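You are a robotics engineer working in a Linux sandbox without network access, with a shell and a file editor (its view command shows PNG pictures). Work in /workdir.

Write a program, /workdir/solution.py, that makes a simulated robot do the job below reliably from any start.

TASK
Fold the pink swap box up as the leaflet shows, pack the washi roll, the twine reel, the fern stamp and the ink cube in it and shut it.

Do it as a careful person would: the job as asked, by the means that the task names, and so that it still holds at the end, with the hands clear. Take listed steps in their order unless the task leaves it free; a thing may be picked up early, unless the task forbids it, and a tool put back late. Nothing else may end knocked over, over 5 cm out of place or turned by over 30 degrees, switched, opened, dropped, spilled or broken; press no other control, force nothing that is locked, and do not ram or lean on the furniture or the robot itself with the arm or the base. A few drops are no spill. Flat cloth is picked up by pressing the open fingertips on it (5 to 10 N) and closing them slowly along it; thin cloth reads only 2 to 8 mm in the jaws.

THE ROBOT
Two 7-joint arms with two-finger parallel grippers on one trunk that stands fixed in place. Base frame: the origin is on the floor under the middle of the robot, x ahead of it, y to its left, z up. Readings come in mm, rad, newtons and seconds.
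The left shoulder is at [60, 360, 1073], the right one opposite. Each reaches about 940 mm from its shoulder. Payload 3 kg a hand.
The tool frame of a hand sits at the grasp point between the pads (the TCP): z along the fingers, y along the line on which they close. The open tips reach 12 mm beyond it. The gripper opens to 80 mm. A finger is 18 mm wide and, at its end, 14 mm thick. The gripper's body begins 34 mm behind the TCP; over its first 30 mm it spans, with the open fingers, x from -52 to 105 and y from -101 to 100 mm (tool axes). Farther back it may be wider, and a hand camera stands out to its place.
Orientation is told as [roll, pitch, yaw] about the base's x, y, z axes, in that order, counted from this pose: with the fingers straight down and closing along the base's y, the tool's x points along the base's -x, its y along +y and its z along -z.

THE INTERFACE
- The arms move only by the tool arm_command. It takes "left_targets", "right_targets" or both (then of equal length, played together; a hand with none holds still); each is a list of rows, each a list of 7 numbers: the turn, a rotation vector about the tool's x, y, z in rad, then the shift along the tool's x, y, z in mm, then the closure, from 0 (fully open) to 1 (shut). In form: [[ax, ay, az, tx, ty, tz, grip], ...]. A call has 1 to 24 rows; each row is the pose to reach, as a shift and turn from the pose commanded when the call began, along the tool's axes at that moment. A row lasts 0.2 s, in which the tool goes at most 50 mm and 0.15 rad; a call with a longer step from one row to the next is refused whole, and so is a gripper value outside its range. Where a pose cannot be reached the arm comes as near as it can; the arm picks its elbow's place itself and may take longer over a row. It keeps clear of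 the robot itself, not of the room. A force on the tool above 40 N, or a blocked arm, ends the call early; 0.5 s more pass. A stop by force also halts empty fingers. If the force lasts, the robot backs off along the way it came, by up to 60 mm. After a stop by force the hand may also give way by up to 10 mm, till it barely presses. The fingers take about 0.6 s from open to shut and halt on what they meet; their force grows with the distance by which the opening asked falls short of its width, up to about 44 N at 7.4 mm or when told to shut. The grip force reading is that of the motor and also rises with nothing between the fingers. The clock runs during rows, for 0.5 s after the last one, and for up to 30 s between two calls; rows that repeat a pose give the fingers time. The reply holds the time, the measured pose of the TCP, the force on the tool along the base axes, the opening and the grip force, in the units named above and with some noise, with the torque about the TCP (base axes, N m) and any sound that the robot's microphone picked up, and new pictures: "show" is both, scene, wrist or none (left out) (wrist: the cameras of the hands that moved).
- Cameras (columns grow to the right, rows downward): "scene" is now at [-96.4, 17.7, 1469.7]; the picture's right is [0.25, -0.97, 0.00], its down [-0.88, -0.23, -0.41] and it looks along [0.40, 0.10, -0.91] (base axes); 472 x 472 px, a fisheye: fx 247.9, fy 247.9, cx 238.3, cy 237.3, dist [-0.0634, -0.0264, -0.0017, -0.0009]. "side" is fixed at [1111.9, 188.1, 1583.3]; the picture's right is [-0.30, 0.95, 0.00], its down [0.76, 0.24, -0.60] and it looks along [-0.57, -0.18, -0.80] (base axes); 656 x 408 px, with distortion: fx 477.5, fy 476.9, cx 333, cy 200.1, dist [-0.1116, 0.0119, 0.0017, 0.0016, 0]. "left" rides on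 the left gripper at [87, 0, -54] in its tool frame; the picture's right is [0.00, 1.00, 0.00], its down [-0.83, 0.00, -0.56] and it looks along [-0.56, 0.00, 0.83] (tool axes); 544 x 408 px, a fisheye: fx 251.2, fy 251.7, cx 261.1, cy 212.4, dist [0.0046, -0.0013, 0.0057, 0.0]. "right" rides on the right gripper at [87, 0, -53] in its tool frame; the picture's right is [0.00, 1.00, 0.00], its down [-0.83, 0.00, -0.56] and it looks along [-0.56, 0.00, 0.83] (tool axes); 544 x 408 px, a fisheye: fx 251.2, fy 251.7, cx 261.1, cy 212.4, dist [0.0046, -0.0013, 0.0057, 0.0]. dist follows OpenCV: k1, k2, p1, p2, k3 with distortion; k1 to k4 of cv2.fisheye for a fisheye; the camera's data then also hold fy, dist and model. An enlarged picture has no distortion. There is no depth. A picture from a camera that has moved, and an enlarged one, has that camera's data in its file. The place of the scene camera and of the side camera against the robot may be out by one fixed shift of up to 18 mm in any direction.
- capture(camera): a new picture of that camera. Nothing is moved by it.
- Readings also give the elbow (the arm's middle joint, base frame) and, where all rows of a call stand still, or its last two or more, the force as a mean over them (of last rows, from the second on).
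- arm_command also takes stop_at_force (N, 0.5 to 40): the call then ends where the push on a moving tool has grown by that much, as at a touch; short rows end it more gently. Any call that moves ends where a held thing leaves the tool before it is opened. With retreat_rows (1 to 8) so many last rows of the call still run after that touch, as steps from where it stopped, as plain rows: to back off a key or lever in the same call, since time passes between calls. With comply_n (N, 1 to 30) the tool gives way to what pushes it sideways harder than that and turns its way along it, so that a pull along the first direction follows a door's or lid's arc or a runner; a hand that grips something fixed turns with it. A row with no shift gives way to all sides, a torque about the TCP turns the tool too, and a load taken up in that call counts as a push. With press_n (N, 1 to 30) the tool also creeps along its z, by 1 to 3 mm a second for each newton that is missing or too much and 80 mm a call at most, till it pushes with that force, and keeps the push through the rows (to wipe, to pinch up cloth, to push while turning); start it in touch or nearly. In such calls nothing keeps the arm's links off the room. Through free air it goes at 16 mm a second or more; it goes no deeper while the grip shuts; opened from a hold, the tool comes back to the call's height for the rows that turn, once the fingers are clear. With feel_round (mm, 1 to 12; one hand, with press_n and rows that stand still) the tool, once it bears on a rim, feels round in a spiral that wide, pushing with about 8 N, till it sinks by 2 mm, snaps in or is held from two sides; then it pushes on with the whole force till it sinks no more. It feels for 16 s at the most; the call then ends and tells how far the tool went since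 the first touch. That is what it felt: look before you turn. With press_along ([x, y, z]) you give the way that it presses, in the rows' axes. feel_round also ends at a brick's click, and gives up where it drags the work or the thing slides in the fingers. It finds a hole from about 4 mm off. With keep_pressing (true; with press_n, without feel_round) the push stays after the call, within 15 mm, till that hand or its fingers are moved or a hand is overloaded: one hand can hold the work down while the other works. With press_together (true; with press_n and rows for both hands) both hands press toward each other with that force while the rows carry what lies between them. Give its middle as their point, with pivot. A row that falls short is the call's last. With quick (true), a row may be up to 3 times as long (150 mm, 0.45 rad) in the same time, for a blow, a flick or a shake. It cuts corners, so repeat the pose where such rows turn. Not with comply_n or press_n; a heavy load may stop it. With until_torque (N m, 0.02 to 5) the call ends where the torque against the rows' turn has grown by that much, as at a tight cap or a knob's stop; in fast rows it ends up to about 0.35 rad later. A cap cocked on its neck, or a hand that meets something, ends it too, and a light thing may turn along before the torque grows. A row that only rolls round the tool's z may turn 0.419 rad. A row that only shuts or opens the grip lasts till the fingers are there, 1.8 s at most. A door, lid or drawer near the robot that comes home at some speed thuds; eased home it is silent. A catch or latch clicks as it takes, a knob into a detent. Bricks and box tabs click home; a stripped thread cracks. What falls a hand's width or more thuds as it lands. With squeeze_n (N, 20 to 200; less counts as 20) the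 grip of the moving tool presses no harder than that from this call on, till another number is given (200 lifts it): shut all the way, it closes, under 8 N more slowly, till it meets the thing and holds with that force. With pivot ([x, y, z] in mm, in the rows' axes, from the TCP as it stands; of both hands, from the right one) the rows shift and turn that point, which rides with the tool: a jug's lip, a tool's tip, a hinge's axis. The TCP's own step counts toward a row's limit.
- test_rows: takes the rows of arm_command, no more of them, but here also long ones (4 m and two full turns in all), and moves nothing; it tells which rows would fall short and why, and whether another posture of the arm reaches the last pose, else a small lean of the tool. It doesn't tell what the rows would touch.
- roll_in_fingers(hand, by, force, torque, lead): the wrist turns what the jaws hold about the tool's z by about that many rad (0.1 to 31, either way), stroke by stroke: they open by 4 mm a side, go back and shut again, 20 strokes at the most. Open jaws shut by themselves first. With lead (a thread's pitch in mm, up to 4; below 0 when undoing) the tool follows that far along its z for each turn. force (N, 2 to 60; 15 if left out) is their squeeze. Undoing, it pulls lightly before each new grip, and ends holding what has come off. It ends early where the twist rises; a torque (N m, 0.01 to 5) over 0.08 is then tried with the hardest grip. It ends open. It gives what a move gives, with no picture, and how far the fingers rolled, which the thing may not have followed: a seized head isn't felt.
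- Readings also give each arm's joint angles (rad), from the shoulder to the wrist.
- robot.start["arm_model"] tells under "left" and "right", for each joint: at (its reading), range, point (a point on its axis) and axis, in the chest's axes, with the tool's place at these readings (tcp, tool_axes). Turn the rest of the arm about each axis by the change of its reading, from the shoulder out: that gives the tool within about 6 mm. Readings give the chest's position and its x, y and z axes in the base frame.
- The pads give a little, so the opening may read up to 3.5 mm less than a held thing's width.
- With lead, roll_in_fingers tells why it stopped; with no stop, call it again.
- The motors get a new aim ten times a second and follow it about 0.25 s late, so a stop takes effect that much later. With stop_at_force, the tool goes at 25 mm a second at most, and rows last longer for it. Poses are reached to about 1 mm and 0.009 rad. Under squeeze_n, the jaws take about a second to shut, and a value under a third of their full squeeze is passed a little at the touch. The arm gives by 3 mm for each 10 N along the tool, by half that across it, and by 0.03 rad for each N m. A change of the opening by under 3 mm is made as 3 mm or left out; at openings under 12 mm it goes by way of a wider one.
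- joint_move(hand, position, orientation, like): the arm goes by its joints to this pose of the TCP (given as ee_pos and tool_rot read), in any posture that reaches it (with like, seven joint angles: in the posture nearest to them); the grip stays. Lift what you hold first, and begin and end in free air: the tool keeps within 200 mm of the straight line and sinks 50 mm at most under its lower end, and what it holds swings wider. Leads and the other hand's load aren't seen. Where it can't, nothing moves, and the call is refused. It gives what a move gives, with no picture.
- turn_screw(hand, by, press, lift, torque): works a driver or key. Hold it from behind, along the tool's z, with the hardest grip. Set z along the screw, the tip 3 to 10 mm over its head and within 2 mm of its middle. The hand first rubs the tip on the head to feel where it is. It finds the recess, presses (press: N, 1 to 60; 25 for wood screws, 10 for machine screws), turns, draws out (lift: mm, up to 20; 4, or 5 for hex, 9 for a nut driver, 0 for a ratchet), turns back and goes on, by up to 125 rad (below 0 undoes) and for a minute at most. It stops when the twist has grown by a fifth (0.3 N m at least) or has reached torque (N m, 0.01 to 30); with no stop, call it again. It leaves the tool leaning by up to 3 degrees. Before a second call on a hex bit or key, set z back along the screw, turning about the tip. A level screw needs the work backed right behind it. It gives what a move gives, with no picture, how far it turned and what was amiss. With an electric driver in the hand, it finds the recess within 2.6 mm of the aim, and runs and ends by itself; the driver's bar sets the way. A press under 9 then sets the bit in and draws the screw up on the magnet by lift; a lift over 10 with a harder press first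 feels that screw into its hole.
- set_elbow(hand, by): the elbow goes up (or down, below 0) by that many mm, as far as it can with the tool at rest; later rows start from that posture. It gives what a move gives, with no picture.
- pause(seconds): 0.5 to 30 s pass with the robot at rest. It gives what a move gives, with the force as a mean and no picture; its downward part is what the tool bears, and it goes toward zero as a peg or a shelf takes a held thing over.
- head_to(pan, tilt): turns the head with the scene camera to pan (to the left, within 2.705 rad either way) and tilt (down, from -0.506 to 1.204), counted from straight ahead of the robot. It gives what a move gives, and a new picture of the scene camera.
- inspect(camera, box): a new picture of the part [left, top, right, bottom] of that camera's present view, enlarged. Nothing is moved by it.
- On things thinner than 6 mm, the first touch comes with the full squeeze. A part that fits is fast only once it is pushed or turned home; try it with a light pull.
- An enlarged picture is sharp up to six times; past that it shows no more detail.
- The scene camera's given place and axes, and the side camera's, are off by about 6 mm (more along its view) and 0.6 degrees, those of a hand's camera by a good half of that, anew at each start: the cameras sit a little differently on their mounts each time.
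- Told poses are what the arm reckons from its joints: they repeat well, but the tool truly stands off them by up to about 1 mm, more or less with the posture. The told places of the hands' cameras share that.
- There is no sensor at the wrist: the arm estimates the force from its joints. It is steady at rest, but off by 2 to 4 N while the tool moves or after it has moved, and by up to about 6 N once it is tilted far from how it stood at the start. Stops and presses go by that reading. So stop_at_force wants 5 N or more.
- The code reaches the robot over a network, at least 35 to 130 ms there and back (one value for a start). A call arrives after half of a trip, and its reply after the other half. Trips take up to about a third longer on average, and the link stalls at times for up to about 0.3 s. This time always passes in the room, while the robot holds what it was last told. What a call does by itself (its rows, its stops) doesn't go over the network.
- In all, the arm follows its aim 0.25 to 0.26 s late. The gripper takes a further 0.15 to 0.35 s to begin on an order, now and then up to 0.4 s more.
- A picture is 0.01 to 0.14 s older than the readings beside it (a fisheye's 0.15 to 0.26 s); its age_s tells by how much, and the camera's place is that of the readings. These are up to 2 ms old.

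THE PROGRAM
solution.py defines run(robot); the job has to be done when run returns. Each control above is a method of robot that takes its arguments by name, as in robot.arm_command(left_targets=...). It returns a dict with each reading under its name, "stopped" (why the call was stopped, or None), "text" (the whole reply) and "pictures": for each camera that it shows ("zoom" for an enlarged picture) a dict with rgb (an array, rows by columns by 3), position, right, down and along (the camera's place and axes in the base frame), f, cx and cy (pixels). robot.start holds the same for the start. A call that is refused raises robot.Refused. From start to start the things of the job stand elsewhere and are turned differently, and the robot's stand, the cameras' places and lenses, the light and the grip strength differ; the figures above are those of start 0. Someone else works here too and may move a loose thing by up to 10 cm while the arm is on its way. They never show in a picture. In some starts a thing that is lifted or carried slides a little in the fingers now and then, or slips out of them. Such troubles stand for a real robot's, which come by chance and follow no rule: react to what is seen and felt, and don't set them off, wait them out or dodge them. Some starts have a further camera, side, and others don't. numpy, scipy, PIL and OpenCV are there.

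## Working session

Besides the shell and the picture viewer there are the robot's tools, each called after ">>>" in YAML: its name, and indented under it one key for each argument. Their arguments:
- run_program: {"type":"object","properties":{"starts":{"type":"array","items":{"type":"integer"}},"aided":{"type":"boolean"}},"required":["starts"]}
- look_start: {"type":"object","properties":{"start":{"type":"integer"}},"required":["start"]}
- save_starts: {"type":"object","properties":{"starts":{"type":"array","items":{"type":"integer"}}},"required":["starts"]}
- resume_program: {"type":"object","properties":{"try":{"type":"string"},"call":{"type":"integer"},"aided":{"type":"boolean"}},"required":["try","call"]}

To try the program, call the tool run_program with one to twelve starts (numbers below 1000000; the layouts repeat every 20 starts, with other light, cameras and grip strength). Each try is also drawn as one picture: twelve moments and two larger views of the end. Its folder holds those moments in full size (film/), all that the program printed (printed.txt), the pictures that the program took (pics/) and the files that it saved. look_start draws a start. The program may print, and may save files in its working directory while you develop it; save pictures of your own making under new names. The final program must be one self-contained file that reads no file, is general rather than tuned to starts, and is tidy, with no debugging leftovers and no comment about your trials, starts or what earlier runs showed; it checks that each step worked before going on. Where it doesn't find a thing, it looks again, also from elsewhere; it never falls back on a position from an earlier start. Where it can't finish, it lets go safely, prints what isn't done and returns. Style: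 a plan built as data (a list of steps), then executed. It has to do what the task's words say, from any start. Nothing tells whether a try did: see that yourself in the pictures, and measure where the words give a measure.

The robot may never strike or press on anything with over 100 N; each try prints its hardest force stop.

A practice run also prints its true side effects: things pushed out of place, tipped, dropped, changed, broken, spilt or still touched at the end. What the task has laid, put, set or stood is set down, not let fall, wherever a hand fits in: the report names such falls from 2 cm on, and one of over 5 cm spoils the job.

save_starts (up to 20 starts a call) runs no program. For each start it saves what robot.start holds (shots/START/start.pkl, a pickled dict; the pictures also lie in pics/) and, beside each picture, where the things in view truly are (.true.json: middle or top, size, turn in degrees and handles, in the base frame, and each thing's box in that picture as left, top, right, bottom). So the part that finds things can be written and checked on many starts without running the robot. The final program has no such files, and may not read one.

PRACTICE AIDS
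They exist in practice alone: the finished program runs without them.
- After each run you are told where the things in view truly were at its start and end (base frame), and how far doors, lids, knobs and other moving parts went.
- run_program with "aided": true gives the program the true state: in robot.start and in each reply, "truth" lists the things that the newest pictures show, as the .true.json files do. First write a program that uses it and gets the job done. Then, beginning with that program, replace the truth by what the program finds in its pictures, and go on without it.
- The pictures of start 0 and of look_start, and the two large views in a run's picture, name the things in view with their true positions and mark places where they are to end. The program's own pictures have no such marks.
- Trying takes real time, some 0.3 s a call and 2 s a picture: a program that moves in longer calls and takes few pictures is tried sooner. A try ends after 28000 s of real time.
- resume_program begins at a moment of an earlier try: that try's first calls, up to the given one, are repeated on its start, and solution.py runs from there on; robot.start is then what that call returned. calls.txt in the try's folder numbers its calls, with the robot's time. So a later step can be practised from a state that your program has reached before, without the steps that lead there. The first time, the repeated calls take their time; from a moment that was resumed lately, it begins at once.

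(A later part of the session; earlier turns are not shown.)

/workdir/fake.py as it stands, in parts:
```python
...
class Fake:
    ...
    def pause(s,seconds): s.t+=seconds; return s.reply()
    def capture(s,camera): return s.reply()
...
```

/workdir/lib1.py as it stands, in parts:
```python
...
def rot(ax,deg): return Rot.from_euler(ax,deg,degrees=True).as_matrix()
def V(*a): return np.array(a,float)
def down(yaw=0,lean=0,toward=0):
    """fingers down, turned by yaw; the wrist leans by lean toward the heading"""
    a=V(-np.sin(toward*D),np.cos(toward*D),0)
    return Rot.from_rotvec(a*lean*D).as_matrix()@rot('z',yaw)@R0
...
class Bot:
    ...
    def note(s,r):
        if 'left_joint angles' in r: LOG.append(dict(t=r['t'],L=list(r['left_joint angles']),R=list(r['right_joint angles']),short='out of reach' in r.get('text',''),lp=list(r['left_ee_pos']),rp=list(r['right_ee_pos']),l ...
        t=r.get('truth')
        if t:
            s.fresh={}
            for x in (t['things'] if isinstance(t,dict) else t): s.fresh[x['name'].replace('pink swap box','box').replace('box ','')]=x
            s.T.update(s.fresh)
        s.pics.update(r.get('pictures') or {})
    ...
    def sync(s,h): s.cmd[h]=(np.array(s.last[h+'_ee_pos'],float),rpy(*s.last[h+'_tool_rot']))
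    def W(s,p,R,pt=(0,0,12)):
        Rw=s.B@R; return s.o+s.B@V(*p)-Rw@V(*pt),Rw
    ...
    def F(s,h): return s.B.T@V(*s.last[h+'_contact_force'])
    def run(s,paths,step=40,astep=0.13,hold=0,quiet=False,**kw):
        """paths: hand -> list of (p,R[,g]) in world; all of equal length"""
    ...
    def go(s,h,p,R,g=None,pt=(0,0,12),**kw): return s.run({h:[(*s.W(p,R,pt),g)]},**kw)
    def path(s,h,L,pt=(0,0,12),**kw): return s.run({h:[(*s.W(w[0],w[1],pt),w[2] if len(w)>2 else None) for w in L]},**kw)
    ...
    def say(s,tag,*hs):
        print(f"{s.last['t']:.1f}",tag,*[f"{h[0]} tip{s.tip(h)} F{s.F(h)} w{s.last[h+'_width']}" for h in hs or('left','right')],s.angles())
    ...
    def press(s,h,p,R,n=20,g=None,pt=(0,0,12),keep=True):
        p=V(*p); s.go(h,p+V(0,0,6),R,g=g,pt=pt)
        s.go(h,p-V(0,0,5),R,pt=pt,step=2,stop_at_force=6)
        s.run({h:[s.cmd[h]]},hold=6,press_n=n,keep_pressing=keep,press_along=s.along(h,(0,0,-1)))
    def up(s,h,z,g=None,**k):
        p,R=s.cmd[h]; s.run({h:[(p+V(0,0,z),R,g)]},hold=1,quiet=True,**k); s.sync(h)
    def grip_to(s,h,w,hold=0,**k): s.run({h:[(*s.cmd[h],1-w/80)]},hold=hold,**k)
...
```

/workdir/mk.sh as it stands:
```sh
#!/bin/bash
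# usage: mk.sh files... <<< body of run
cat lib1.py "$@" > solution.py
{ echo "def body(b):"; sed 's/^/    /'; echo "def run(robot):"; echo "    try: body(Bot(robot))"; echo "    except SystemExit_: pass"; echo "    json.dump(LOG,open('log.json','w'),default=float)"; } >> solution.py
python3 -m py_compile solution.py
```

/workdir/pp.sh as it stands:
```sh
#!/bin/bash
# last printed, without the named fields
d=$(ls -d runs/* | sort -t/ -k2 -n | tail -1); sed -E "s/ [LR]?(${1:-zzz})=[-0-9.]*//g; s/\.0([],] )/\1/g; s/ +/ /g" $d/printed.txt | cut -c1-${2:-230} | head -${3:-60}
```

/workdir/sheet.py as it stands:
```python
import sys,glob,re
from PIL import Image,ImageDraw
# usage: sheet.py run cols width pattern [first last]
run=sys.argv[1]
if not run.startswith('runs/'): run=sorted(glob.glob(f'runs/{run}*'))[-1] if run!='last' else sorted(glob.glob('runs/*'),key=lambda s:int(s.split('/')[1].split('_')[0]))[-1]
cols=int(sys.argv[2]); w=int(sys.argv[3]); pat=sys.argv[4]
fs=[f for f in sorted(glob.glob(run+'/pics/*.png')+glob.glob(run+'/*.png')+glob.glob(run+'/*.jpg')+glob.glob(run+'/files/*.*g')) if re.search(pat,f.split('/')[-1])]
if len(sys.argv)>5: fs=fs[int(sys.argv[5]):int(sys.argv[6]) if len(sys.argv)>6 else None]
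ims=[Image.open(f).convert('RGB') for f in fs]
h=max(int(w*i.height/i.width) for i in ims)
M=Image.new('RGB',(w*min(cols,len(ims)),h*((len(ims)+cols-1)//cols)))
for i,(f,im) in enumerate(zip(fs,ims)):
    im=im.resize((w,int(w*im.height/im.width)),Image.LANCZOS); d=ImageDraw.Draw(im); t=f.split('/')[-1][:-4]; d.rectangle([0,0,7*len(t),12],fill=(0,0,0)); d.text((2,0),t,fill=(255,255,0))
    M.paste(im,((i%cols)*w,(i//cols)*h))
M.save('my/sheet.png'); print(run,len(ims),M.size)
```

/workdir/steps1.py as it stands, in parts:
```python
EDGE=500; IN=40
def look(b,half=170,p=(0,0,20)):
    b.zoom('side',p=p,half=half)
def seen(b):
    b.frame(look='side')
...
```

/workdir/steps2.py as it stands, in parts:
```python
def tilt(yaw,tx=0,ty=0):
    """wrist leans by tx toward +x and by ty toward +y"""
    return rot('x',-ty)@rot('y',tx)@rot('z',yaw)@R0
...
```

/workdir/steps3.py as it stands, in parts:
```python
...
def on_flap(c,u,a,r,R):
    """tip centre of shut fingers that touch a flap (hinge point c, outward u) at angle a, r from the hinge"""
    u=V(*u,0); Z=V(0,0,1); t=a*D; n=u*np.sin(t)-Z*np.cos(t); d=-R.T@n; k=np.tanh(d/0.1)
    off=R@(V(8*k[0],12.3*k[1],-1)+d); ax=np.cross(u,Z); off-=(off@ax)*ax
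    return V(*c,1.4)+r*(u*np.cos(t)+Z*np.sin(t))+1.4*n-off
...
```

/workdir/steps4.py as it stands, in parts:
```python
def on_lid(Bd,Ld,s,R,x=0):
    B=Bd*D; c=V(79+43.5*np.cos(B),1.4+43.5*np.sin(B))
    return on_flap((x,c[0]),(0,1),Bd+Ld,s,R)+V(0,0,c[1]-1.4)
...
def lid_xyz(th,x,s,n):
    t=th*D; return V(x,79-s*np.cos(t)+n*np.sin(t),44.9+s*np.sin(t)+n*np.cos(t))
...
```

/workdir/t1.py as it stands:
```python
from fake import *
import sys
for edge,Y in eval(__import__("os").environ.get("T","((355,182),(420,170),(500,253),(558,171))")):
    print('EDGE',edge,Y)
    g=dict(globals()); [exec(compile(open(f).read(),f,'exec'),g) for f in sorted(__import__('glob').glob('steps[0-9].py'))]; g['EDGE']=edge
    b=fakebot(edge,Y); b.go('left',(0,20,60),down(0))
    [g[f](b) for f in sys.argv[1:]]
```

```bash
cd /workdir && ./pp.sh 'zz' 200 40 | sed -E 's/r tip.*w[0-9.]+ //'
```

```text
468.8 hold l tip[ -3.5 311.3 110.4] F[ 0.4 0.9 -0.6] w0.0 Lside=88.7 lidflap=101.5 Rside=88.7 | box [591, 59, 761] 0.0 tilt 0
475.1 shut (90, 0) l tip[ 0.4 86.6 170.1] F[ 0.6 2.1 -1.2] w0.0 Llidwing=76.2 lid=7.0 lidflap=101.5 Rlidwing=75.3 Rside=88.7 | box [591, 59, 762] 0.0 tilt
477.3 shut (90, 30) l tip[ 0. 21.8 154.5] F[ 1.2 1.4 -0.8] w0.0 Llidwing=76.2 lid=28.5 lidflap=101.5 Rlidwing=75.3 Rside=88.7 | box [591, 59, 763] 0.0 ti
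479.1 shut (90, 44) l tip[ 0.4 -3.9 137.3] F[ 0.8 1.2 -1.8] w0.0 Llidwing=76.2 lid=42.4 lidflap=101.5 Rlidwing=75.3 Rside=88.7 | box [591, 59, 763] 0.0 ti
 OFF left 4.5
480.4 shut 47 l tip[ 0.8 -8.1 134.9] F[-2.7 4.6 4.6] w0.0 Llidwing=75.4 lid=44.2 lidflap=101.5 Rlidwing=74.6 Rside=88.5 | box [591, 59, 764] 0.0 tilt 2
 OFF left 10.0
481.9 shut 50 l tip[ 1.3 -10.9 135.4] F[-5.1 9.6 16.1] w0.0 Llidwing=74.4 lid=44.4 lidflap=101.5 Rlidwing=73.7 Rside=88.4 | box [592, 59, 765] -1.0 tilt 2
483.0 up 4 l tip[ 1.4 -11.7 136. ] F[-1.4 6.2 9.4] w0.0 Llidwing=74.1 lid=44.2 lidflap=101.5 Rlidwing=73.5 Rside=88.4 | box [592, 59, 765] -1.0 tilt 3
484.0 up 6 l tip[ 1.6 -13. 137.8] F[ 1.6 2.8 -0.6] w0.0 Llidwing=74.1 lid=43.8 lidflap=101.5 Rlidwing=73.5 Rside=88.5 | box [592, 59, 767] -1.0 tilt 4
485.1 up 20 l tip[ 0.8 -13.1 156.9] F[ 0.7 0.4 -2.7] w0.0 Llidwing=74.1 lid=39.4 lidflap=101.5 Rlidwing=73.5 Rside=88.5 | box [592, 59, 763] 0.0 tilt 1
486.1 up 40 l tip[ 0.2 -13.7 197.1] F[-0.2 1.5 -1.6] w0.0 Lside=88.5 lidflap=101.5 Rside=88.5 | box [592, 59, 762] 0.0 tilt 0
 OFF right 7.2
487.4 later l tip[ 0.6 -13.4 196.9] F[ 0.3 0.2 -1. ] w0.0 Lside=88.5 lidflap=102.1 Rlidwing=73.5 Rside=88.5 | box [590, 45, 761] -1.0 tilt 0
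```

```bash
cd /workdir && cat >> steps4.py <<'E'
def ridge(th,x,dy=0,dz=0): return lid_xyz(th,x,145.5,0)+V(0,dy,1.6+dz)
def ridge_cup(b,th,w,roll,x0=19,dy=2,ty=0,dz=0):
    return (*b.W(ridge(th,x0,dy,dz),tilt(-90,roll,ty),(0,-w/2,12)),1-w/80)
NEAR=(30,-30,-10)
def near_at(b,th,x):
    R=tilt(*NEAR); c=min((V(i,j,12) for i in(-9,9) for j in(-13.3,13.3)),key=lambda c:-(R@c)[0])
    return (*b.W(ridge(th,-x,5,-27),R,c),1)
def shut5(b):
    h='right'; H=tilt(90,0,-30); pt=(8,0,12); l='left'; Wk=tilt(-90,0,40); ip=(0,-46.65,12); x=19-6.65
    b.go(l,(52,310,110),Wk,g=0)
    b.go(h,(0,-110,90),H,g=0.3); seen(b); b.go(h,(0,-77,60),H,pt=pt); b.sync(h)
    b.press(h,(0,-77,46),H,15,pt=pt); b.say('hold')
    b.go(l,on_lid(28,0,160,Wk,x),Wk,pt=ip); b.sync(l); b.go(l,on_lid(28,0,130,Wk,x),Wk,pt=ip)
    for A in (((40,0,130),(50,0,130),(60,0,130),(70,0,130),(80,0,130),(90,0,130)),((90,10,130),(90,20,132),(90,30,134),(90,38,136))):
        b.path(l,[(on_lid(*a,Wk,x),Wk) for a in A],step=12,hold=2,pt=ip); b.say(f'shut {A[-1]}')
    b.run({l:[ridge_cup(b,49,80,0,ty=38),ridge_cup(b,49,80,0,ty=15),ridge_cup(b,49,80,24,ty=5)]},step=6,hold=1); b.say('cup')
    look(b,220,(0,0,60)); b.up(h,12); b.go(h,(0,-120,70),H); b.go(h,(-110,-110,110),tilt(50,-20,-15),g=1)
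    b.run({h:[near_at(b,49,115)]}); b.sync(h); b.run({h:[near_at(b,49,92)]}); b.say('let go'); look(b,180,(0,0,60))
    for w,xn in ((68,80),(56,70)):
        b.run({l:[ridge_cup(b,49,w,24,ty=5)],h:[near_at(b,49,xn)]},step=3,hold=3); b.say(f'squeeze {w}')
    look(b,180,(0,0,60))
    for A in ((46,43),(40,37),(34,31,28)):
        b.run({l:[ridge_cup(b,a,56,24,ty=5) for a in A],h:[near_at(b,a,70) for a in A]},step=4,hold=2); b.say(f'in {A[-1]}')
        if b.F(l)[2]>12: return
    b.run({l:[ridge_cup(b,28,72,24,ty=5)],h:[near_at(b,28,92)]},step=5,hold=2); b.say('release'); look(b,180,(0,0,60))
    b.go(h,(-130,-130,130),tilt(45,-15,-10)); b.run({l:[ridge_cup(b,28,72,0,ty=5)]}); b.say('flat')
    for A in ((24,20,16),(13,10),(7,4),(0,),(-2,)):
        b.run({l:[ridge_cup(b,a,72,0,x0=np.interp(a,(16,28),(6,19)),dy=np.interp(a,(16,28),(16,2)),dz=np.interp(a,(0,16,28),(0,-2,0)),ty=5) for a in A]},step=4,hold=2); b.say(f'down {A[-1]}',l)
        if b.F(l)[2]>12: break
    b.sync(l)
    for z in (4,6,20,40): b.up(l,z); b.note(b.r.capture(camera='side')); b.say(f'up {z}',l)
    b.r.pause(seconds=20); b.note(b.r.capture(camera='side')); b.say('later',l); look(b,150,(0,0,40))
E
for n in "(30,-30,-10)" "(0,-35,0)" "(45,-30,-20)" "(15,-35,-15)"; do sed -i "s/^NEAR=.*/NEAR=$n/" steps4.py; echo $n; T='((550,60),(608,56))' python3 t1.py shut5 | cut -c1-110; done; grep -n "s inspect" runs/042_start0/calls.txt | tail -8
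```

```text
(30,-30,-10)
EDGE 550 60
   shut5:135 left gap (48, 'finger', 'lbox') err 0 lim (0.96, 'left', 2) low (128, 'left', 'cam')
   shut5:136 right gap (43, 'finger', 'lbox') err 0 lim (1.04, 'right', 4) low (55, 'right', 'cam')
EDGE 608 56
   shut5:135 left gap (48, 'finger', 'lbox') err 0 lim (0.64, 'left', 4) low (128, 'left', 'cam')
   shut5:136 right gap (43, 'finger', 'lbox') err 0 lim (1.05, 'right', 2) low (55, 'right', 'cam')
(0,-35,0)
EDGE 550 60
   shut5:135 left gap (48, 'finger', 'lbox') err 0 lim (0.96, 'left', 2) low (128, 'left', 'cam')
   shut5:136 right gap (43, 'finger', 'lbox') err 0 lim (1.04, 'right', 4) low (55, 'right', 'cam')
EDGE 608 56
   shut5:135 left gap (48, 'finger', 'lbox') err 0 lim (0.64, 'left', 4) low (128, 'left', 'cam')
   shut5:136 right gap (43, 'finger', 'lbox') err 0 lim (1.05, 'right', 2) low (55, 'right', 'cam')
   shut5:137 right gap (49, 'elbow', 'wrist') err 0 lim (0.53, 'right', 6) low (999,)
(45,-30,-20)
EDGE 550 60
   shut5:135 left gap (48, 'finger', 'lbox') err 0 lim (0.96, 'left', 2) low (128, 'left', 'cam')
   shut5:136 right gap (43, 'finger', 'lbox') err 0 lim (1.04, 'right', 4) low (55, 'right', 'cam')
EDGE 608 56
   shut5:135 left gap (48, 'finger', 'lbox') err 0 lim (0.64, 'left', 4) low (128, 'left', 'cam')
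   shut5:136 right gap (43, 'finger', 'lbox') err 0 lim (1.05, 'right', 2) low (55, 'right', 'cam')
(15,-35,-15)
EDGE 550 60
   shut5:135 left gap (48, 'finger', 'lbox') err 0 lim (0.96, 'left', 2) low (128, 'left', 'cam')
   shut5:136 right gap (43, 'finger', 'lbox') err 0 lim (1.04, 'right', 4) low (55, 'right', 'cam')
EDGE 608 56
   shut5:135 left gap (48, 'finger', 'lbox') err 0 lim (0.64, 'left', 4) low (128, 'left', 'cam')
   shut5:136 right gap (43, 'finger', 'lbox') err 0 lim (1.05, 'right', 2) low (55, 'right', 'cam')
248:248 419.0 s inspect
264:264 443.8 s inspect
269:269 455.9 s inspect
282:282 477.2 s inspect
288:288 483.9 s inspect
291:291 487.9 s inspect
296:296 495.7 s inspect
314:314 532.1 s inspect
```

```bash
cd /workdir && sed -i "s/^NEAR=.*/NEAR=(30,-30,-10)/" steps4.py && ./mk.sh steps1.py steps2.py steps3.py steps4.py <<'E'
b.mute=('inner','front','ear','top','flap'); seen(b); shut5(b)
E
```

```text
(no output)
```

>>> resume_program:
  try: "runs/042_start0"
  call: 269
  aided: true

```text
start 0: the program ran to its end; ended at 528 s after 43 calls; force stops 0; side effects: none; picture: runs/045_start0/film.png
truly, at the start (base frame, mm): pink swap box middle [646.0, 144.0, 761.0], turned -1.0 degrees; washi roll middle [679.0, -223.0, 774.0], turned -100.0 degrees; pink swap box inside top [646.0, 146.0, 763.0], turned -1.0 degrees; twine reel middle [665.0, -301.0, 779.0], turned -100.0 degrees; fern stamp middle [601.0, -209.0, 775.0], turned -96.0 degrees; ink cube middle [587.0, -287.0, 774.0], turned -105.0 degrees; pink swap box back wall middle [647.0, 245.0, 761.0], turned to -0.0 degrees (shut 90.0, open 0.0); box leaflet middle [855.0, 217.0, 883.0], turned -89.0 degrees; pink swap box right side middle [742.0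, 143.0, 761.0], turned to 0.0 degrees (shut 90.0, open 0.0); pink swap box left side middle [551.0, 145.0, 761.0], turned to 0.0 degrees (shut 90.0, open 0.0); pink swap box right back ear middle [743.0, 243.0, 761.0], turned to 0.0 degrees (shut 90.0, open 0.0); pink swap box left back ear middle [552.0, 245.0, 761.0], turned to 0.0 degrees (shut 90.0, open 0.0); pink swap box front wall middle [645.0, 43.0, 761.0], turned to -0.0 degrees (shut 90.0, open 0.0); pink swap box lid middle [648.0, 340.0, 761.0], turned to 0.0 degrees (shut 90.0, open 0.0); pink swap box wall top middle [645.0, 19.0, 761.0], turned to 0.0 degrees (shut 90.0, open 0.0); pink swap box right lid wing middle [734.0, 342.0, 761.0], turned to 0.0 degrees (shut 90.0, open 0.0)
truly, at the end (base frame, mm): pink swap box middle [585.0, 57.0, 761.0], turned -4.0 degrees; washi roll middle [679.0, -223.0, 774.0], turned -100.0 degrees; pink swap box inside top [585.0, 59.0, 763.0], turned -4.0 degrees; twine reel middle [665.0, -301.0, 779.0], turned -100.0 degrees; fern stamp middle [601.0, -209.0, 775.0], turned -96.0 degrees; ink cube middle [587.0, -287.0, 774.0], turned -105.0 degrees; pink swap box lid flap middle [581.0, -11.0, 823.0], turned to 94.8 degrees (shut 90.0, open 0.0); pink swap box lid middle [586.0, 64.0, 822.0], turned to 75.7 degrees (shut 90.0, open 0.0); pink swap box right lid wing middle [655.0, 52.0, 807.0], turned to 86.6 degrees (shut 90.0, open 0.0); pink swap box wall top middle [580.0, -19.0, 805.0], turned to 80.7 degrees (shut 90.0, open 0.0); pink swap box right front ear middle [628.0, -22.0, 784.0], turned to 89.5 degrees (shut 90.0, open 0.0); pink swap box right side middle [659.0, 52.0, 783.0], turned to 88.5 degrees (shut 90.0, open 0.0); pink swap box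 inner wall middle [580.0, -15.0, 784.0], turned to 98.2 degrees (shut 90.0, open 0.0); pink swap box front wall middle [580.0, -22.0, 783.0], turned to 89.4 degrees (shut 90.0, open 0.0); pink swap box left front ear middle [533.0, -16.0, 784.0], turned to 89.5 degrees (shut 90.0, open 0.0); pink swap box left lid wing middle [515.0, 61.0, 807.0], turned to 86.7 degrees (shut 90.0, open 0.0)
truly, parts that move: pink swap box back wall turns from 90 (shut) to 0 (open) degrees: -0 at the start, -0.2 to -0 on the way, -0 at the end; pink swap box right side turns from 90 (shut) to 0 (open) degrees: 0 at the start, 0 to 88.7 on the way, 88.5 at the end; pink swap box left side turns from 90 (shut) to 0 (open) degrees: 0 at the start, 0 to 88.7 on the way, 88.7 at the end; pink swap box right back ear turns from 90 (shut) to 0 (open) degrees: 0 at the start, 0 to 90.1 on the way, 90.1 at the end; pink swap box left back ear turns from 90 (shut) to 0 (open) degrees: 0 at the start, 0 to 92 on the way, 91.9 at the end; pink swap box front wall turns from 90 (shut) to 0 (open) degrees: -0 at the start, -0 to 90.6 on the way, 89.4 at the end; pink swap box lid turns from 90 (shut) to 0 (open) degrees: 0 at the start, -0.3 to 75.7 on the way, 75.7 at the end; pink swap box wall top turns from 90 (shut) to 0 (open) degrees: 0 at the start, 0 to 80.7 on the way, 80.7 at the end
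 60.0, 762.0] 0.0 tilt 0
486.3 squeeze 68 l tip[ 50.6 -15.7 142.8] F[ 2.9 -2.1  0.3] w68.0 r tip[-93.7  -2.3 122.9] F[-3.9  0.8 -0.7] w0.0 Llidwing=60.5 Lside=88.7 lid=40.7 Rlidwing=59.6 Rside=88.7 | box [589.0, 62.0, 761.0] -1.0 tilt 0
488.2 squeeze 56 l tip[ 47.2 -14.8 145.8] F[ 6.2 -0.5 -0.8] w56.2 r tip[-84.9  -2.7 122.4] F[-7.   0.8 -1.7] w0.0 Llidwing=84.5 Lside=88.7 lid=40.3 Rlidwing=79.6 Rside=88.7 | box [591.0, 59.0, 762.0] -4.0 tilt 0
490.1 in 43 l tip[ 46.3 -26.1 135.5] F[5.  0.1 1.2] w56.2 r tip[-84.  -13.4 112.8] F[-4.7  2.3  1. ] w0.0 Llidwing=88.1 Lside=88.7 lid=45.9 Rlidwing=82.2 Rside=88.6 | box [592.0, 55.0, 762.0] -4.0 tilt 0
491.8 in 37 l tip[ 46.6 -35.7 123.3] F[ 4.9 -0.5 -1.3] w56.2 r tip[-84.  -23.7 100.4] F[-4.5  0.9  0.1] w0.0 Llidwing=86.0 Lside=88.7 lid=52.7 Rlidwing=85.7 Rside=88.5 | box [593.0, 53.0, 762.0] -4.0 tilt 0
494.0 in 28 l tip[ 46.7 -47.7 103.5] F[ 4.7 -0.6  0. ] w56.2 r tip[-83.5 -36.   81.5] F[-5.2  0.6  0.4] w0.0 Llidwing=86.3 Lside=88.7 lid=62.6 Rlidwing=86.2 Rside=88.5 | box [593.0, 51.0, 762.0] -3.0 tilt 0
496.0 release l tip[ 52.1 -49.  100.4] F[ 2.5  0.4 -1.8] w72.4 r tip[-104.8  -35.9   81.5] F[ 1. -1.  0.] w0.0 Llidwing=86.2 Lside=88.7 lid=62.5 Rlidwing=86.1 Rside=88.5 | box [592.0, 51.0, 761.0] -3.0 tilt 0
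498.6 flat l tip[ 55.3 -47.4 114.7] F[ 1.2 -0.7 -0.4] w72.4 r tip[-130.1 -129.4  129.4] F[ 0.  -0.1 -0.4] w0.0 Llidwing=86.2 lid=62.5 Rlidwing=86.1 Rside=88.5 | box [592.0, 51.0, 761.0] -3.0 tilt 0
501.4 down 16 l tip[ 42.  -45.1  85. ] F[-0.2 -0.8 -0.4] w72.0 Llidwing=86.6 lid=72.6 Rlidwing=86.5 Rside=88.5 | box [585.0, 58.0, 761.0] -4.0 tilt 0
   OFF left 6.3
503.1 down 10 l tip[ 42.4 -47.7  76.8] F[-3.1  2.9 13.1] w72.7 lid=75.7 Rlidwing=86.6 Rside=88.5 | box [585.0, 57.0, 762.0] -4.0 tilt 0
504.1 up 4 l tip[ 42.5 -48.1  77.2] F[-1.3  1.8  6. ] w72.4 lid=75.7 Rlidwing=86.6 Rside=88.5 | box [585.0, 57.0, 762.0] -4.0 tilt 0
505.1 up 6 l tip[ 42.4 -48.   80.1] F[ 0.7  0.7 -1. ] w72.4 Llidwing=86.7 lid=75.7 Rlidwing=86.6 Rside=88.5 | box [585.0, 57.0, 761.0] -4.0 tilt 0
506.2 up 20 l tip[ 42.2 -48.7 100.5] F[ 1.3 -1.6 -0.9] w72.4 Llidwing=86.7 lid=75.7 Rlidwing=86.6 Rside=88.5 | box [585.0, 57.0, 761.0] -4.0 tilt 0
507.2 up 40 l tip[ 41.9 -48.6 140.5] F[ 0.8 -1.5 -0.5] w72.4 Llidwing=86.7 lid=75.7 Rlidwing=86.6 Rside=88.5 | box [585.0, 57.0, 761.0] -4.0 tilt 0
507.2 later l tip[ 41.9 -48.6 140.5] F[ 0.8 -1.5 -0.5] w72.4 Llidwing=86.7 lid=75.7 Rlidwing=86.6 Rside=88.5 | box [585.0, 57.0, 761.0] -4.0 tilt 0
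```

```bash
cd /workdir && ./pp.sh 'side' 220 12; python3 sheet.py last 3 640 'zoom' -6
```

```text
466.2 hold l tip[ 51.7 309.9 110.1] F[ 0.1 0.8 -0.4] w79.9 r tip[ 0.2 -68.2 50.7] F[-6.9 -0.9 16.1] w54.4 Rlidwing=53.3 | box [591, 60, 761] 0.0 tilt 0
472.7 shut (90, 0, 130) l tip[ 58.8 86.7 169.4] F[ 0.6 1.6 -1. ] w79.9 r tip[ 0.3 -68.3 50.7] F[-4.7 -0.1 15.5] w54.4 lid=6.9 Rlidwing=53.3 | box [591, 60, 762] 0.0 tilt 0
475.2 shut (90, 38, 136) l tip[ 58.7 2.6 147.6] F[ 0.5 2.4 -1.5] w79.9 r tip[ 0.7 -70. 50.6] F[-4.1 -1.4 15.4] w54.4 lid=36.2 Rlidwing=53.3 | box [591, 59, 765] 0.0 tilt 3
478.4 cup l tip[ 55.5 -16.1 140.7] F[0.9 1.3 0.2] w79.9 r tip[ 0.6 -68.8 50.6] F[-3.2 0.5 15.2] w54.4 lid=40.5 Rlidwing=53.3 | box [591, 60, 761] 0.0 tilt 0
484.2 let go l tip[ 55.8 -15.9 140.7] F[ 1.4 -0.6 -0.5] w79.9 r tip[-105.4 -2.3 122.8] F[-2. 0.5 0.7] w0.0 Llidwing=54.1 lid=40.6 Rlidwing=53.3 | box [591, 60, 762] 0.0 tilt 0
486.3 squeeze 68 l tip[ 50.6 -15.7 142.8] F[ 2.9 -2.1 0.3] w68.0 r tip[-93.7 -2.3 122.9] F[-3.9 0.8 -0.7] w0.0 Llidwing=60.5 lid=40.7 Rlidwing=59.6 | box [589, 62, 761] -1.0 tilt 0
488.2 squeeze 56 l tip[ 47.2 -14.8 145.8] F[ 6.2 -0.5 -0.8] w56.2 r tip[-84.9 -2.7 122.4] F[-7. 0.8 -1.7] w0.0 Llidwing=84.5 lid=40.3 Rlidwing=79.6 | box [591, 59, 762] -4.0 tilt 0
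490.1 in 43 l tip[ 46.3 -26.1 135.5] F[5. 0.1 1.2] w56.2 r tip[-84. -13.4 112.8] F[-4.7 2.3 1. ] w0.0 Llidwing=88.1 lid=45.9 Rlidwing=82.2 | box [592, 55, 762] -4.0 tilt 0
491.8 in 37 l tip[ 46.6 -35.7 123.3] F[ 4.9 -0.5 -1.3] w56.2 r tip[-84. -23.7 100.4] F[-4.5 0.9 0.1] w0.0 Llidwing=86.0 lid=52.7 Rlidwing=85.7 | box [593, 53, 762] -4.0 tilt 0
494.0 in 28 l tip[ 46.7 -47.7 103.5] F[ 4.7 -0.6 0. ] w56.2 r tip[-83.5 -36. 81.5] F[-5.2 0.6 0.4] w0.0 Llidwing=86.3 lid=62.6 Rlidwing=86.2 | box [593, 51, 762] -3.0 tilt 0
496.0 release l tip[ 52.1 -49. 100.4] F[ 2.5 0.4 -1.8] w72.4 r tip[-104.8 -35.9 81.5] F[ 1. -1. 0.] w0.0 Llidwing=86.2 lid=62.5 Rlidwing=86.1 | box [592, 51, 761] -3.0 tilt 0
498.6 flat l tip[ 55.3 -47.4 114.7] F[ 1.2 -0.7 -0.4] w72.4 r tip[-130.1 -129.4 129.4] F[ 0. -0.1 -0.4] w0.0 Llidwing=86.2 lid=62.5 Rlidwing=86.1 | box [592, 51, 761] -3.0 tilt 0
runs/045_start0 6 (1920, 802)
```

View /workdir/my/sheet.png

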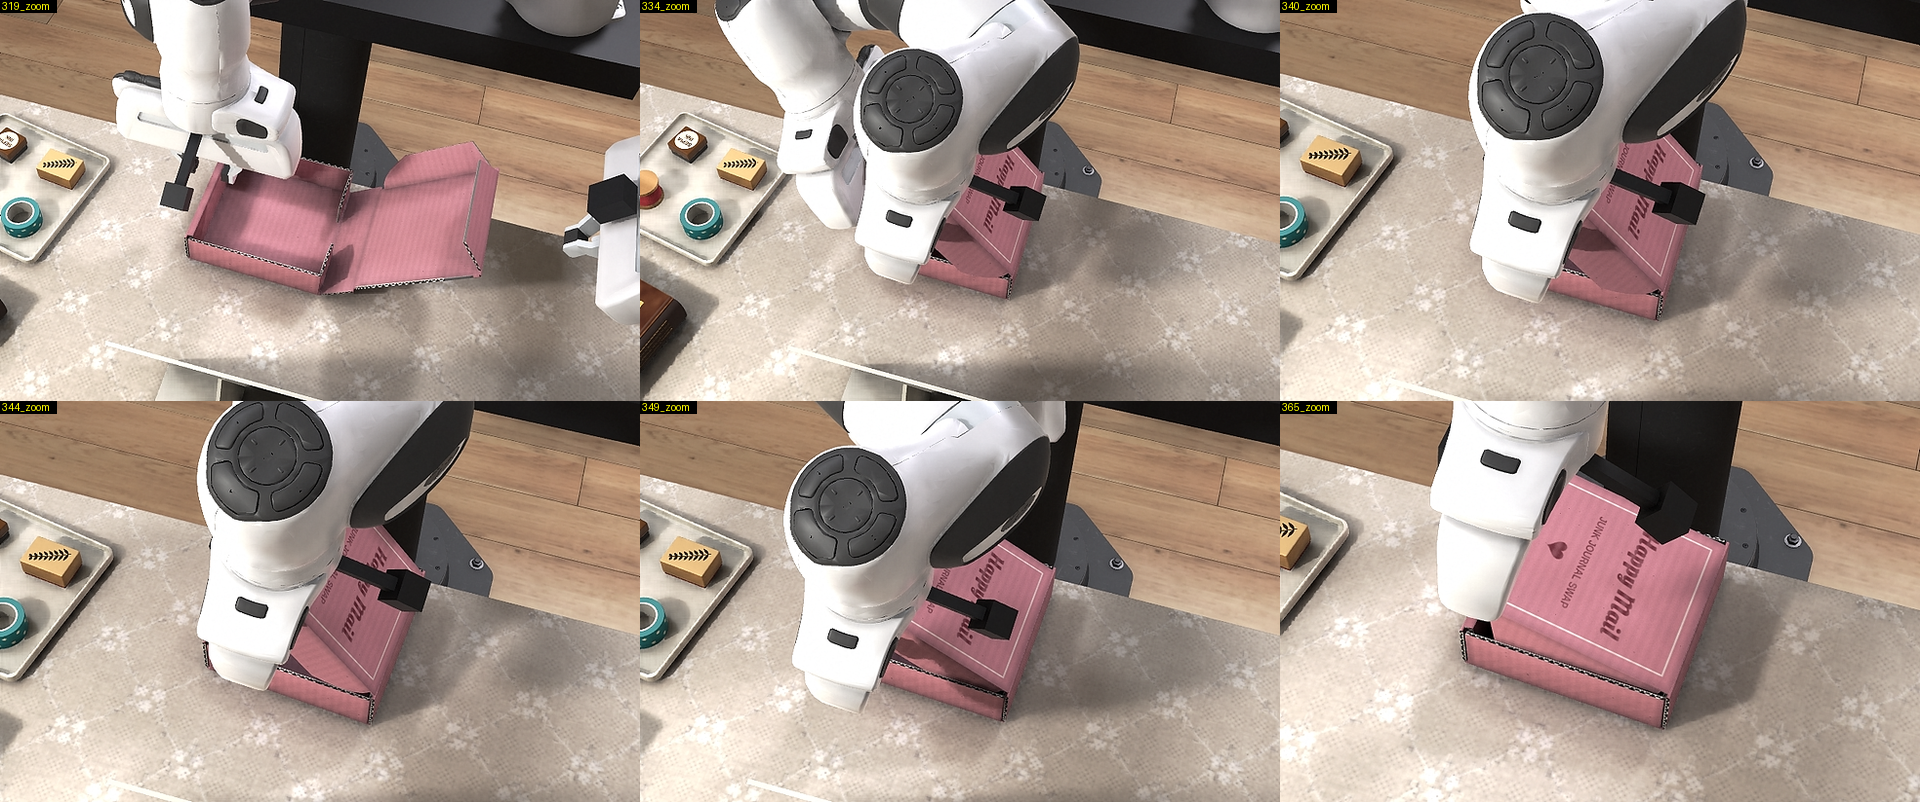

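```bash
cd /workdir && cat > steps5.py <<'E'
def seat(b):
    h='right'; R=down(180); b.go(h,(0,-74,70),R,g=1); b.sync(h); b.go(h,(0,-63,50),R)
    for z in (42,38,35,32):
        b.go(h,(0,-63,z),R,step=3,hold=2,quiet=True); b.note(b.r.capture(camera='side')); b.say(f'seat {z}',h)
        if b.F(h)[2]>26: break
    b.go(h,(0,-63,70),R); b.note(b.r.capture(camera='side')); b.say('seated',h)
def back_wall2(b,X,Y):
    h='right'; R=down(180); Wk=tilt(-90,0,25); l='left'
    b.go(l,(30,330,120),Wk,g=1); seen(b)
    b.go(h,(0,-76,70),R,g=0.6); b.sync(h); b.go(h,(0,-76,24),R,step=20)
    b.run({h:[(*b.cmd[h],1)]},hold=4,squeeze_n=40)
    b.o=V(X,Y,760); b.B=np.eye(3)
    b.go(h,(0,-76,24),R,step=15,astep=0.05,hold=1); b.say('shifted',h)
    def tip(a): M=rot('x',a); e=V(0,-80,0); b.go(h,e+M@(V(0,-76,24)-e),M@R,astep=0.03,hold=1)
    tip(5); b.say('tipped',h)
    b.go(l,(0,330,60),Wk); b.sync(l); b.go(l,(0,330,7),Wk); b.go(l,(0,296,7),Wk,step=10); b.say('under')
    tip(0); b.say('flat')
    Rf=lambda a:tilt(-90,0,np.interp(a,(0,45),(25,40)))
    for A in ((5,10,20),(30,40,50),(60,70,80),(86,92,98)):
        b.path(l,[(on_lid(a,0,165,Rf(a)),Rf(a)) for a in A],step=14,hold=2); b.say(f'raise {A[-1]}')
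    b.path(l,[(on_lid(a,0,165,Rf(a)),Rf(a)) for a in (80,70,60,50,40,32)]+[((0,330,130),Rf(40))],step=20); b.say('off'); look(b,220,(0,50,80))
    Rf=lambda a:tilt(-90,0,np.interp(a,(0,50),(10,0)))
    def inside(a,r=150): return V(0,79+r*np.cos(a*D)-12*np.sin(a*D),6+r*np.sin(a*D))
    b.path(l,[((0,310,215),Rf(20)),((0,150,215),Rf(50))]+[(inside(a),Rf(a)) for a in (62,50,40)],step=25); b.say('over')
    b.path(l,[(inside(a),Rf(a)) for a in (30,20,10,0)],step=12,hold=2); b.say('down')
    b.r.pause(seconds=5)
    b.path(l,[(inside(a),Rf(a)) for a in (10,20,30,40)]+[((0,200,160),Rf(30))],step=20); b.note(b.r.capture(camera='side')); b.say('rest')
    b.grip_to(h,32,hold=2,squeeze_n=200); b.up(h,50); look(b,220,(0,50,80)); b.say('end')
def lid_arc(p,a): r=p[1]-79; return V(p[0],79+r*np.cos(a*D),p[2]+r*np.sin(a*D))
def lid_flap(b,hold,H,at,h,c,u,Rs,width,top,wait=0.5):
    R=Rs(0); U=V(*u,0); low=on_flap(c,u,0,0,R); low[2]=0
    z=1.5-min((R@V(x,y,0))[2] for x in(-9,9) for y in(-13.3,13.3))
    under=lambda r,dz=0:low+r*U+V(0,0,z+dz)
    b.go(h,under(width+45,100),R,g=1); b.sync(h); b.path(h,[(under(width+30),R),(under(width-6),R)],step=25); b.say('under')
    b.go(hold,lid_arc(at,36)+V(0,0,30),H,g=0.05); b.sync(hold)
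    b.path(hold,[(lid_arc(at,a),H) for a in (36,24,12,5)],step=12); b.say('lid low')
    b.press(hold,at,H,22); b.say('hold')
    r=lambda a:np.interp(a,(0,60,130),(29,27,25)); Rf=lambda a:Rs(np.interp(a,(60,150),(0,1)))
    b.path(h,[(on_flap(c,u,a,r(a),Rf(a)),Rf(a)) for a in np.linspace(35,top,int((top-35)/12)+1)],hold=2,step=8); b.say(f'fold {top}')
    b.r.pause(seconds=wait)
    b.path(h,[(on_flap(c,u,a,r(a),Rf(a)),Rf(a)) for a in np.linspace(top,top*.4,6)]+[(V(*c,top*.3-5)+55*U,R),(V(*c,110)+75*U,R)],step=20); b.say('off')
    b.path(hold,[(lid_arc(at,a),H) for a in (10,20,36)]+[(lid_arc(at,36)+V(0,0,50),H)],step=15); b.sync(hold); look(b,220,(0,150,40)); b.say('rest')
def lid_flaps(b):
    H=down(42,30,222); b.go('left',(130,310,150),down(0),g=1); b.go('right',(-23,60,140),down(60),g=0.05); seen(b)
    lid_flap(b,'right',H,V(-23,193,7),'left',(70,235),(1,0),lambda f:tilt(-12,25,10),33.5,112); seen(b)
    b.go('left',(130,350,130),tilt(-70,0,23))
    lid_flap(b,'right',H,V(-23,193,7),'left',(43,268),(0,1),lambda f:tilt(-100,0,23),35,170); seen(b)
    b.go('right',(-130,90,140),down(100,10,200),g=1); b.go('left',(30,250,170),down(-158,24,22),g=0.05)
    lid_flap(b,'left',down(-158,24,22),V(16,195,6),'right',(-70,184),(-1,0),lambda f:tilt(155,-28-16*f,-8),33.5,112)
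    b.go('right',(-150,0,120),down(150)); b.go('left',(50,330,180),down(-90)); seen(b); b.say('end')
E
T='((545,60),(603,56),(545,138),(403,67))' python3 t1.py lid_flaps | cut -c1-130; ./mk.sh steps1.py steps2.py steps3.py steps4.py steps5.py <<'E'
seen(b); b.mute=('ear',); seat(b); b.mute=('inner','front','ear','top','side'); back_wall2(b,EDGE+85,60); lid_flaps(b)
E
```

```text
EDGE 545 60
   lid_flap:34 left gap (79, 'j6', 'lbox') err 0 lim (0.96, 'left', 4) low (19, 'left', 'cam')
   lid_flap:39 left gap (35, 'lbox', 'lbox') err 0 lim (0.95, 'left', 4) low (24, 'left', 'cam')
   lid_flap:41 left gap (35, 'lbox', 'lbox') err 0 lim (0.95, 'left', 4) low (24, 'left', 'cam')
   lid_flap:37 left gap (64, 'lbox', 'cam') err 0 lim (0.9, 'left', 7) low (13, 'left', 'cam')
   lid_flap:37 left gap (66, 'lbox', 'cam') err 0 lim (0.9, 'left', 7) low (13, 'left', 'cam')
EDGE 603 56
   lid_flap:34 left gap (110, 'fore', 'wrist') err 40 lim (0.41, 'left', 4) low (131, 'left', 'body')
   lid_flap:34 left gap (106, 'fore', 'wrist') err 35 lim (0.33, 'left', 2) low (27, 'left', 'body')
   lid_flap:41 left gap (63, 'cam', 'lbox') err 25 lim (0.31, 'left', 2) low (30, 'left', 'body')
   lid_flaps:46 left gap (-16, 'fore', 'body') err 597 lim (0.0, 'left', 2) low (-77, 'left', 'body')
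   lid_flap:34 left gap (-39, 'fore', 'body') err 650 lim (0.0, 'left', 2) low (-68, 'left', 'body')
   lid_flap:34 left gap (-53, 'fore', 'body') err 628 lim (0.0, 'left', 2) low (-42, 'left', 'body')
   lid_flap:35 right gap (-49, 'fore', 'knob') err 0 lim (0.87, 'right', 6) low (143, 'right', 'body')
   lid_flap:36 right gap (-52, 'fore', 'knob') err 0 lim (0.64, 'right', 2) low (56, 'right', 'body')
   lid_flap:37 right gap (-34, 'fore', 'wrist') err 0 lim (0.62, 'right', 2) low (52, 'right', 'body')
   lid_flap:37 right gap (-33, 'fore', 'wrist') err 0 lim (0.6, 'right', 2) low (41, 'right', 'body')
   lid_flap:37 right gap (-31, 'body', 'lbox') err 0 lim (0.6, 'right', 2) low (41, 'right', 'body')
   lid_flap:39 left gap (-75, 'fore', 'wrist') err 646 lim (0.0, 'left', 2) low (-47, 'left', 'body')
   lid_flap:41 left gap (-75, 'fore', 'wrist') err 657 lim (0.0, 'left', 2) low (-47, 'left', 'body')
   lid_flap:42 right gap (-29, 'fore', 'body') err 0 lim (0.63, 'right', 2) low (53, 'right', 'body')
   lid_flaps:48 right gap (-28, 'fore', 'lbox') err 0 lim (0.92, 'right', 6) low (166, 'right', 'body')
   lid_flaps:48 left gap (-10, 'fore', 'body') err 619 lim (0.0, 'left', 2) low (-58, 'left', 'cam')
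   lid_flap:34 right gap (-65, 'fore', 'body') err 0 lim (1.06, 'right', 2) low (999,)
   lid_flap:34 right gap (-55, 'fore', 'knob') err 0 lim (0.78, 'right', 2) low (999,)
   lid_flap:35 left gap (-72, 'fore', 'wrist') err 498 lim (0.0, 'left', 2) low (-65, 'left', 'cam')
   lid_flap:36 left gap (-83, 'fore', 'wrist') err 477 lim (0.0, 'left', 2) low (-75, 'left', 'cam')
   lid_flap:37 left gap (-82, 'fore', 'wrist') err 436 lim (0.0, 'left', 2) low (-76, 'left', 'cam')
   lid_flap:37 left gap (-83, 'fore', 'wrist') err 437 lim (0.0, 'left', 2) low (-77, 'left', 'cam')
   lid_flap:37 left gap (-83, 'fore', 'wrist') err 437 lim (0.0, 'left', 2) low (-77, 'left', 'cam')
   lid_flap:39 right gap (-94, 'fore', 'wrist') err 0 lim (0.74, 'right', 2) low (91, 'right', 'cam')
   lid_flap:41 right gap (-94, 'fore', 'wrist') err 0 lim (0.73, 'right', 2) low (94, 'right', 'cam')
   lid_flap:42 left gap (-83, 'fore', 'wrist') err 519 lim (0.0, 'left', 2) low (-76, 'left', 'cam')
   lid_flaps:50 right gap (-79, 'fore', 'wrist') err 0 lim (1.01, 'right', 4) low (999,)
   lid_flaps:50 left gap (-32, 'fore', 'body') err 665 lim (0.0, 'left', 2) low (-58, 'left', 'cam')
EDGE 545 138
   lid_flap:34 left gap (77, 'j6', 'lbox') err 0 lim (1.03, 'left', 4) low (19, 'left', 'cam')
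   lid_flap:39 left gap (35, 'lbox', 'lbox') err 0 lim (0.98, 'left', 4) low (24, 'left', 'cam')
   lid_flap:41 left gap (35, 'lbox', 'lbox') err 0 lim (0.98, 'left', 4) low (24, 'left', 'cam')
   lid_flap:37 left gap (64, 'lbox', 'cam') err 0 lim (0.82, 'left', 7) low (13, 'left', 'cam')
   lid_flap:37 left gap (66, 'lbox', 'cam') err 0 lim (0.82, 'left', 7) low (13, 'left', 'cam')
EDGE 403 67
   lid_flap:34 left gap (77, 'j6', 'lbox') err 0 lim (0.5, 'left', 4) low (19, 'left', 'cam')
   lid_flap:39 left gap (35, 'lbox', 'lbox') err 0 lim (0.49, 'left', 4) low (24, 'left', 'cam')
   lid_flap:41 left gap (35, 'lbox', 'lbox') err 0 lim (0.49, 'left', 4) low (24, 'left', 'cam')
   lid_flap:37 left gap (64, 'lbox', 'cam') err 0 lim (0.63, 'left', 4) low (13, 'left', 'cam')
   lid_flap:37 left gap (66, 'lbox', 'cam') err 0 lim (0.64, 'left', 4) low (13, 'left', 'cam')
```

```bash
cd /workdir && ./mk.sh steps1.py steps2.py steps3.py steps4.py steps5.py <<'E'
seen(b); b.mute=('ear',); seat(b); b.mute=('inner','front','ear','top','side'); back_wall2(b,EDGE+70,60); lid_flaps(b)
E
```

```text
(no output)
```

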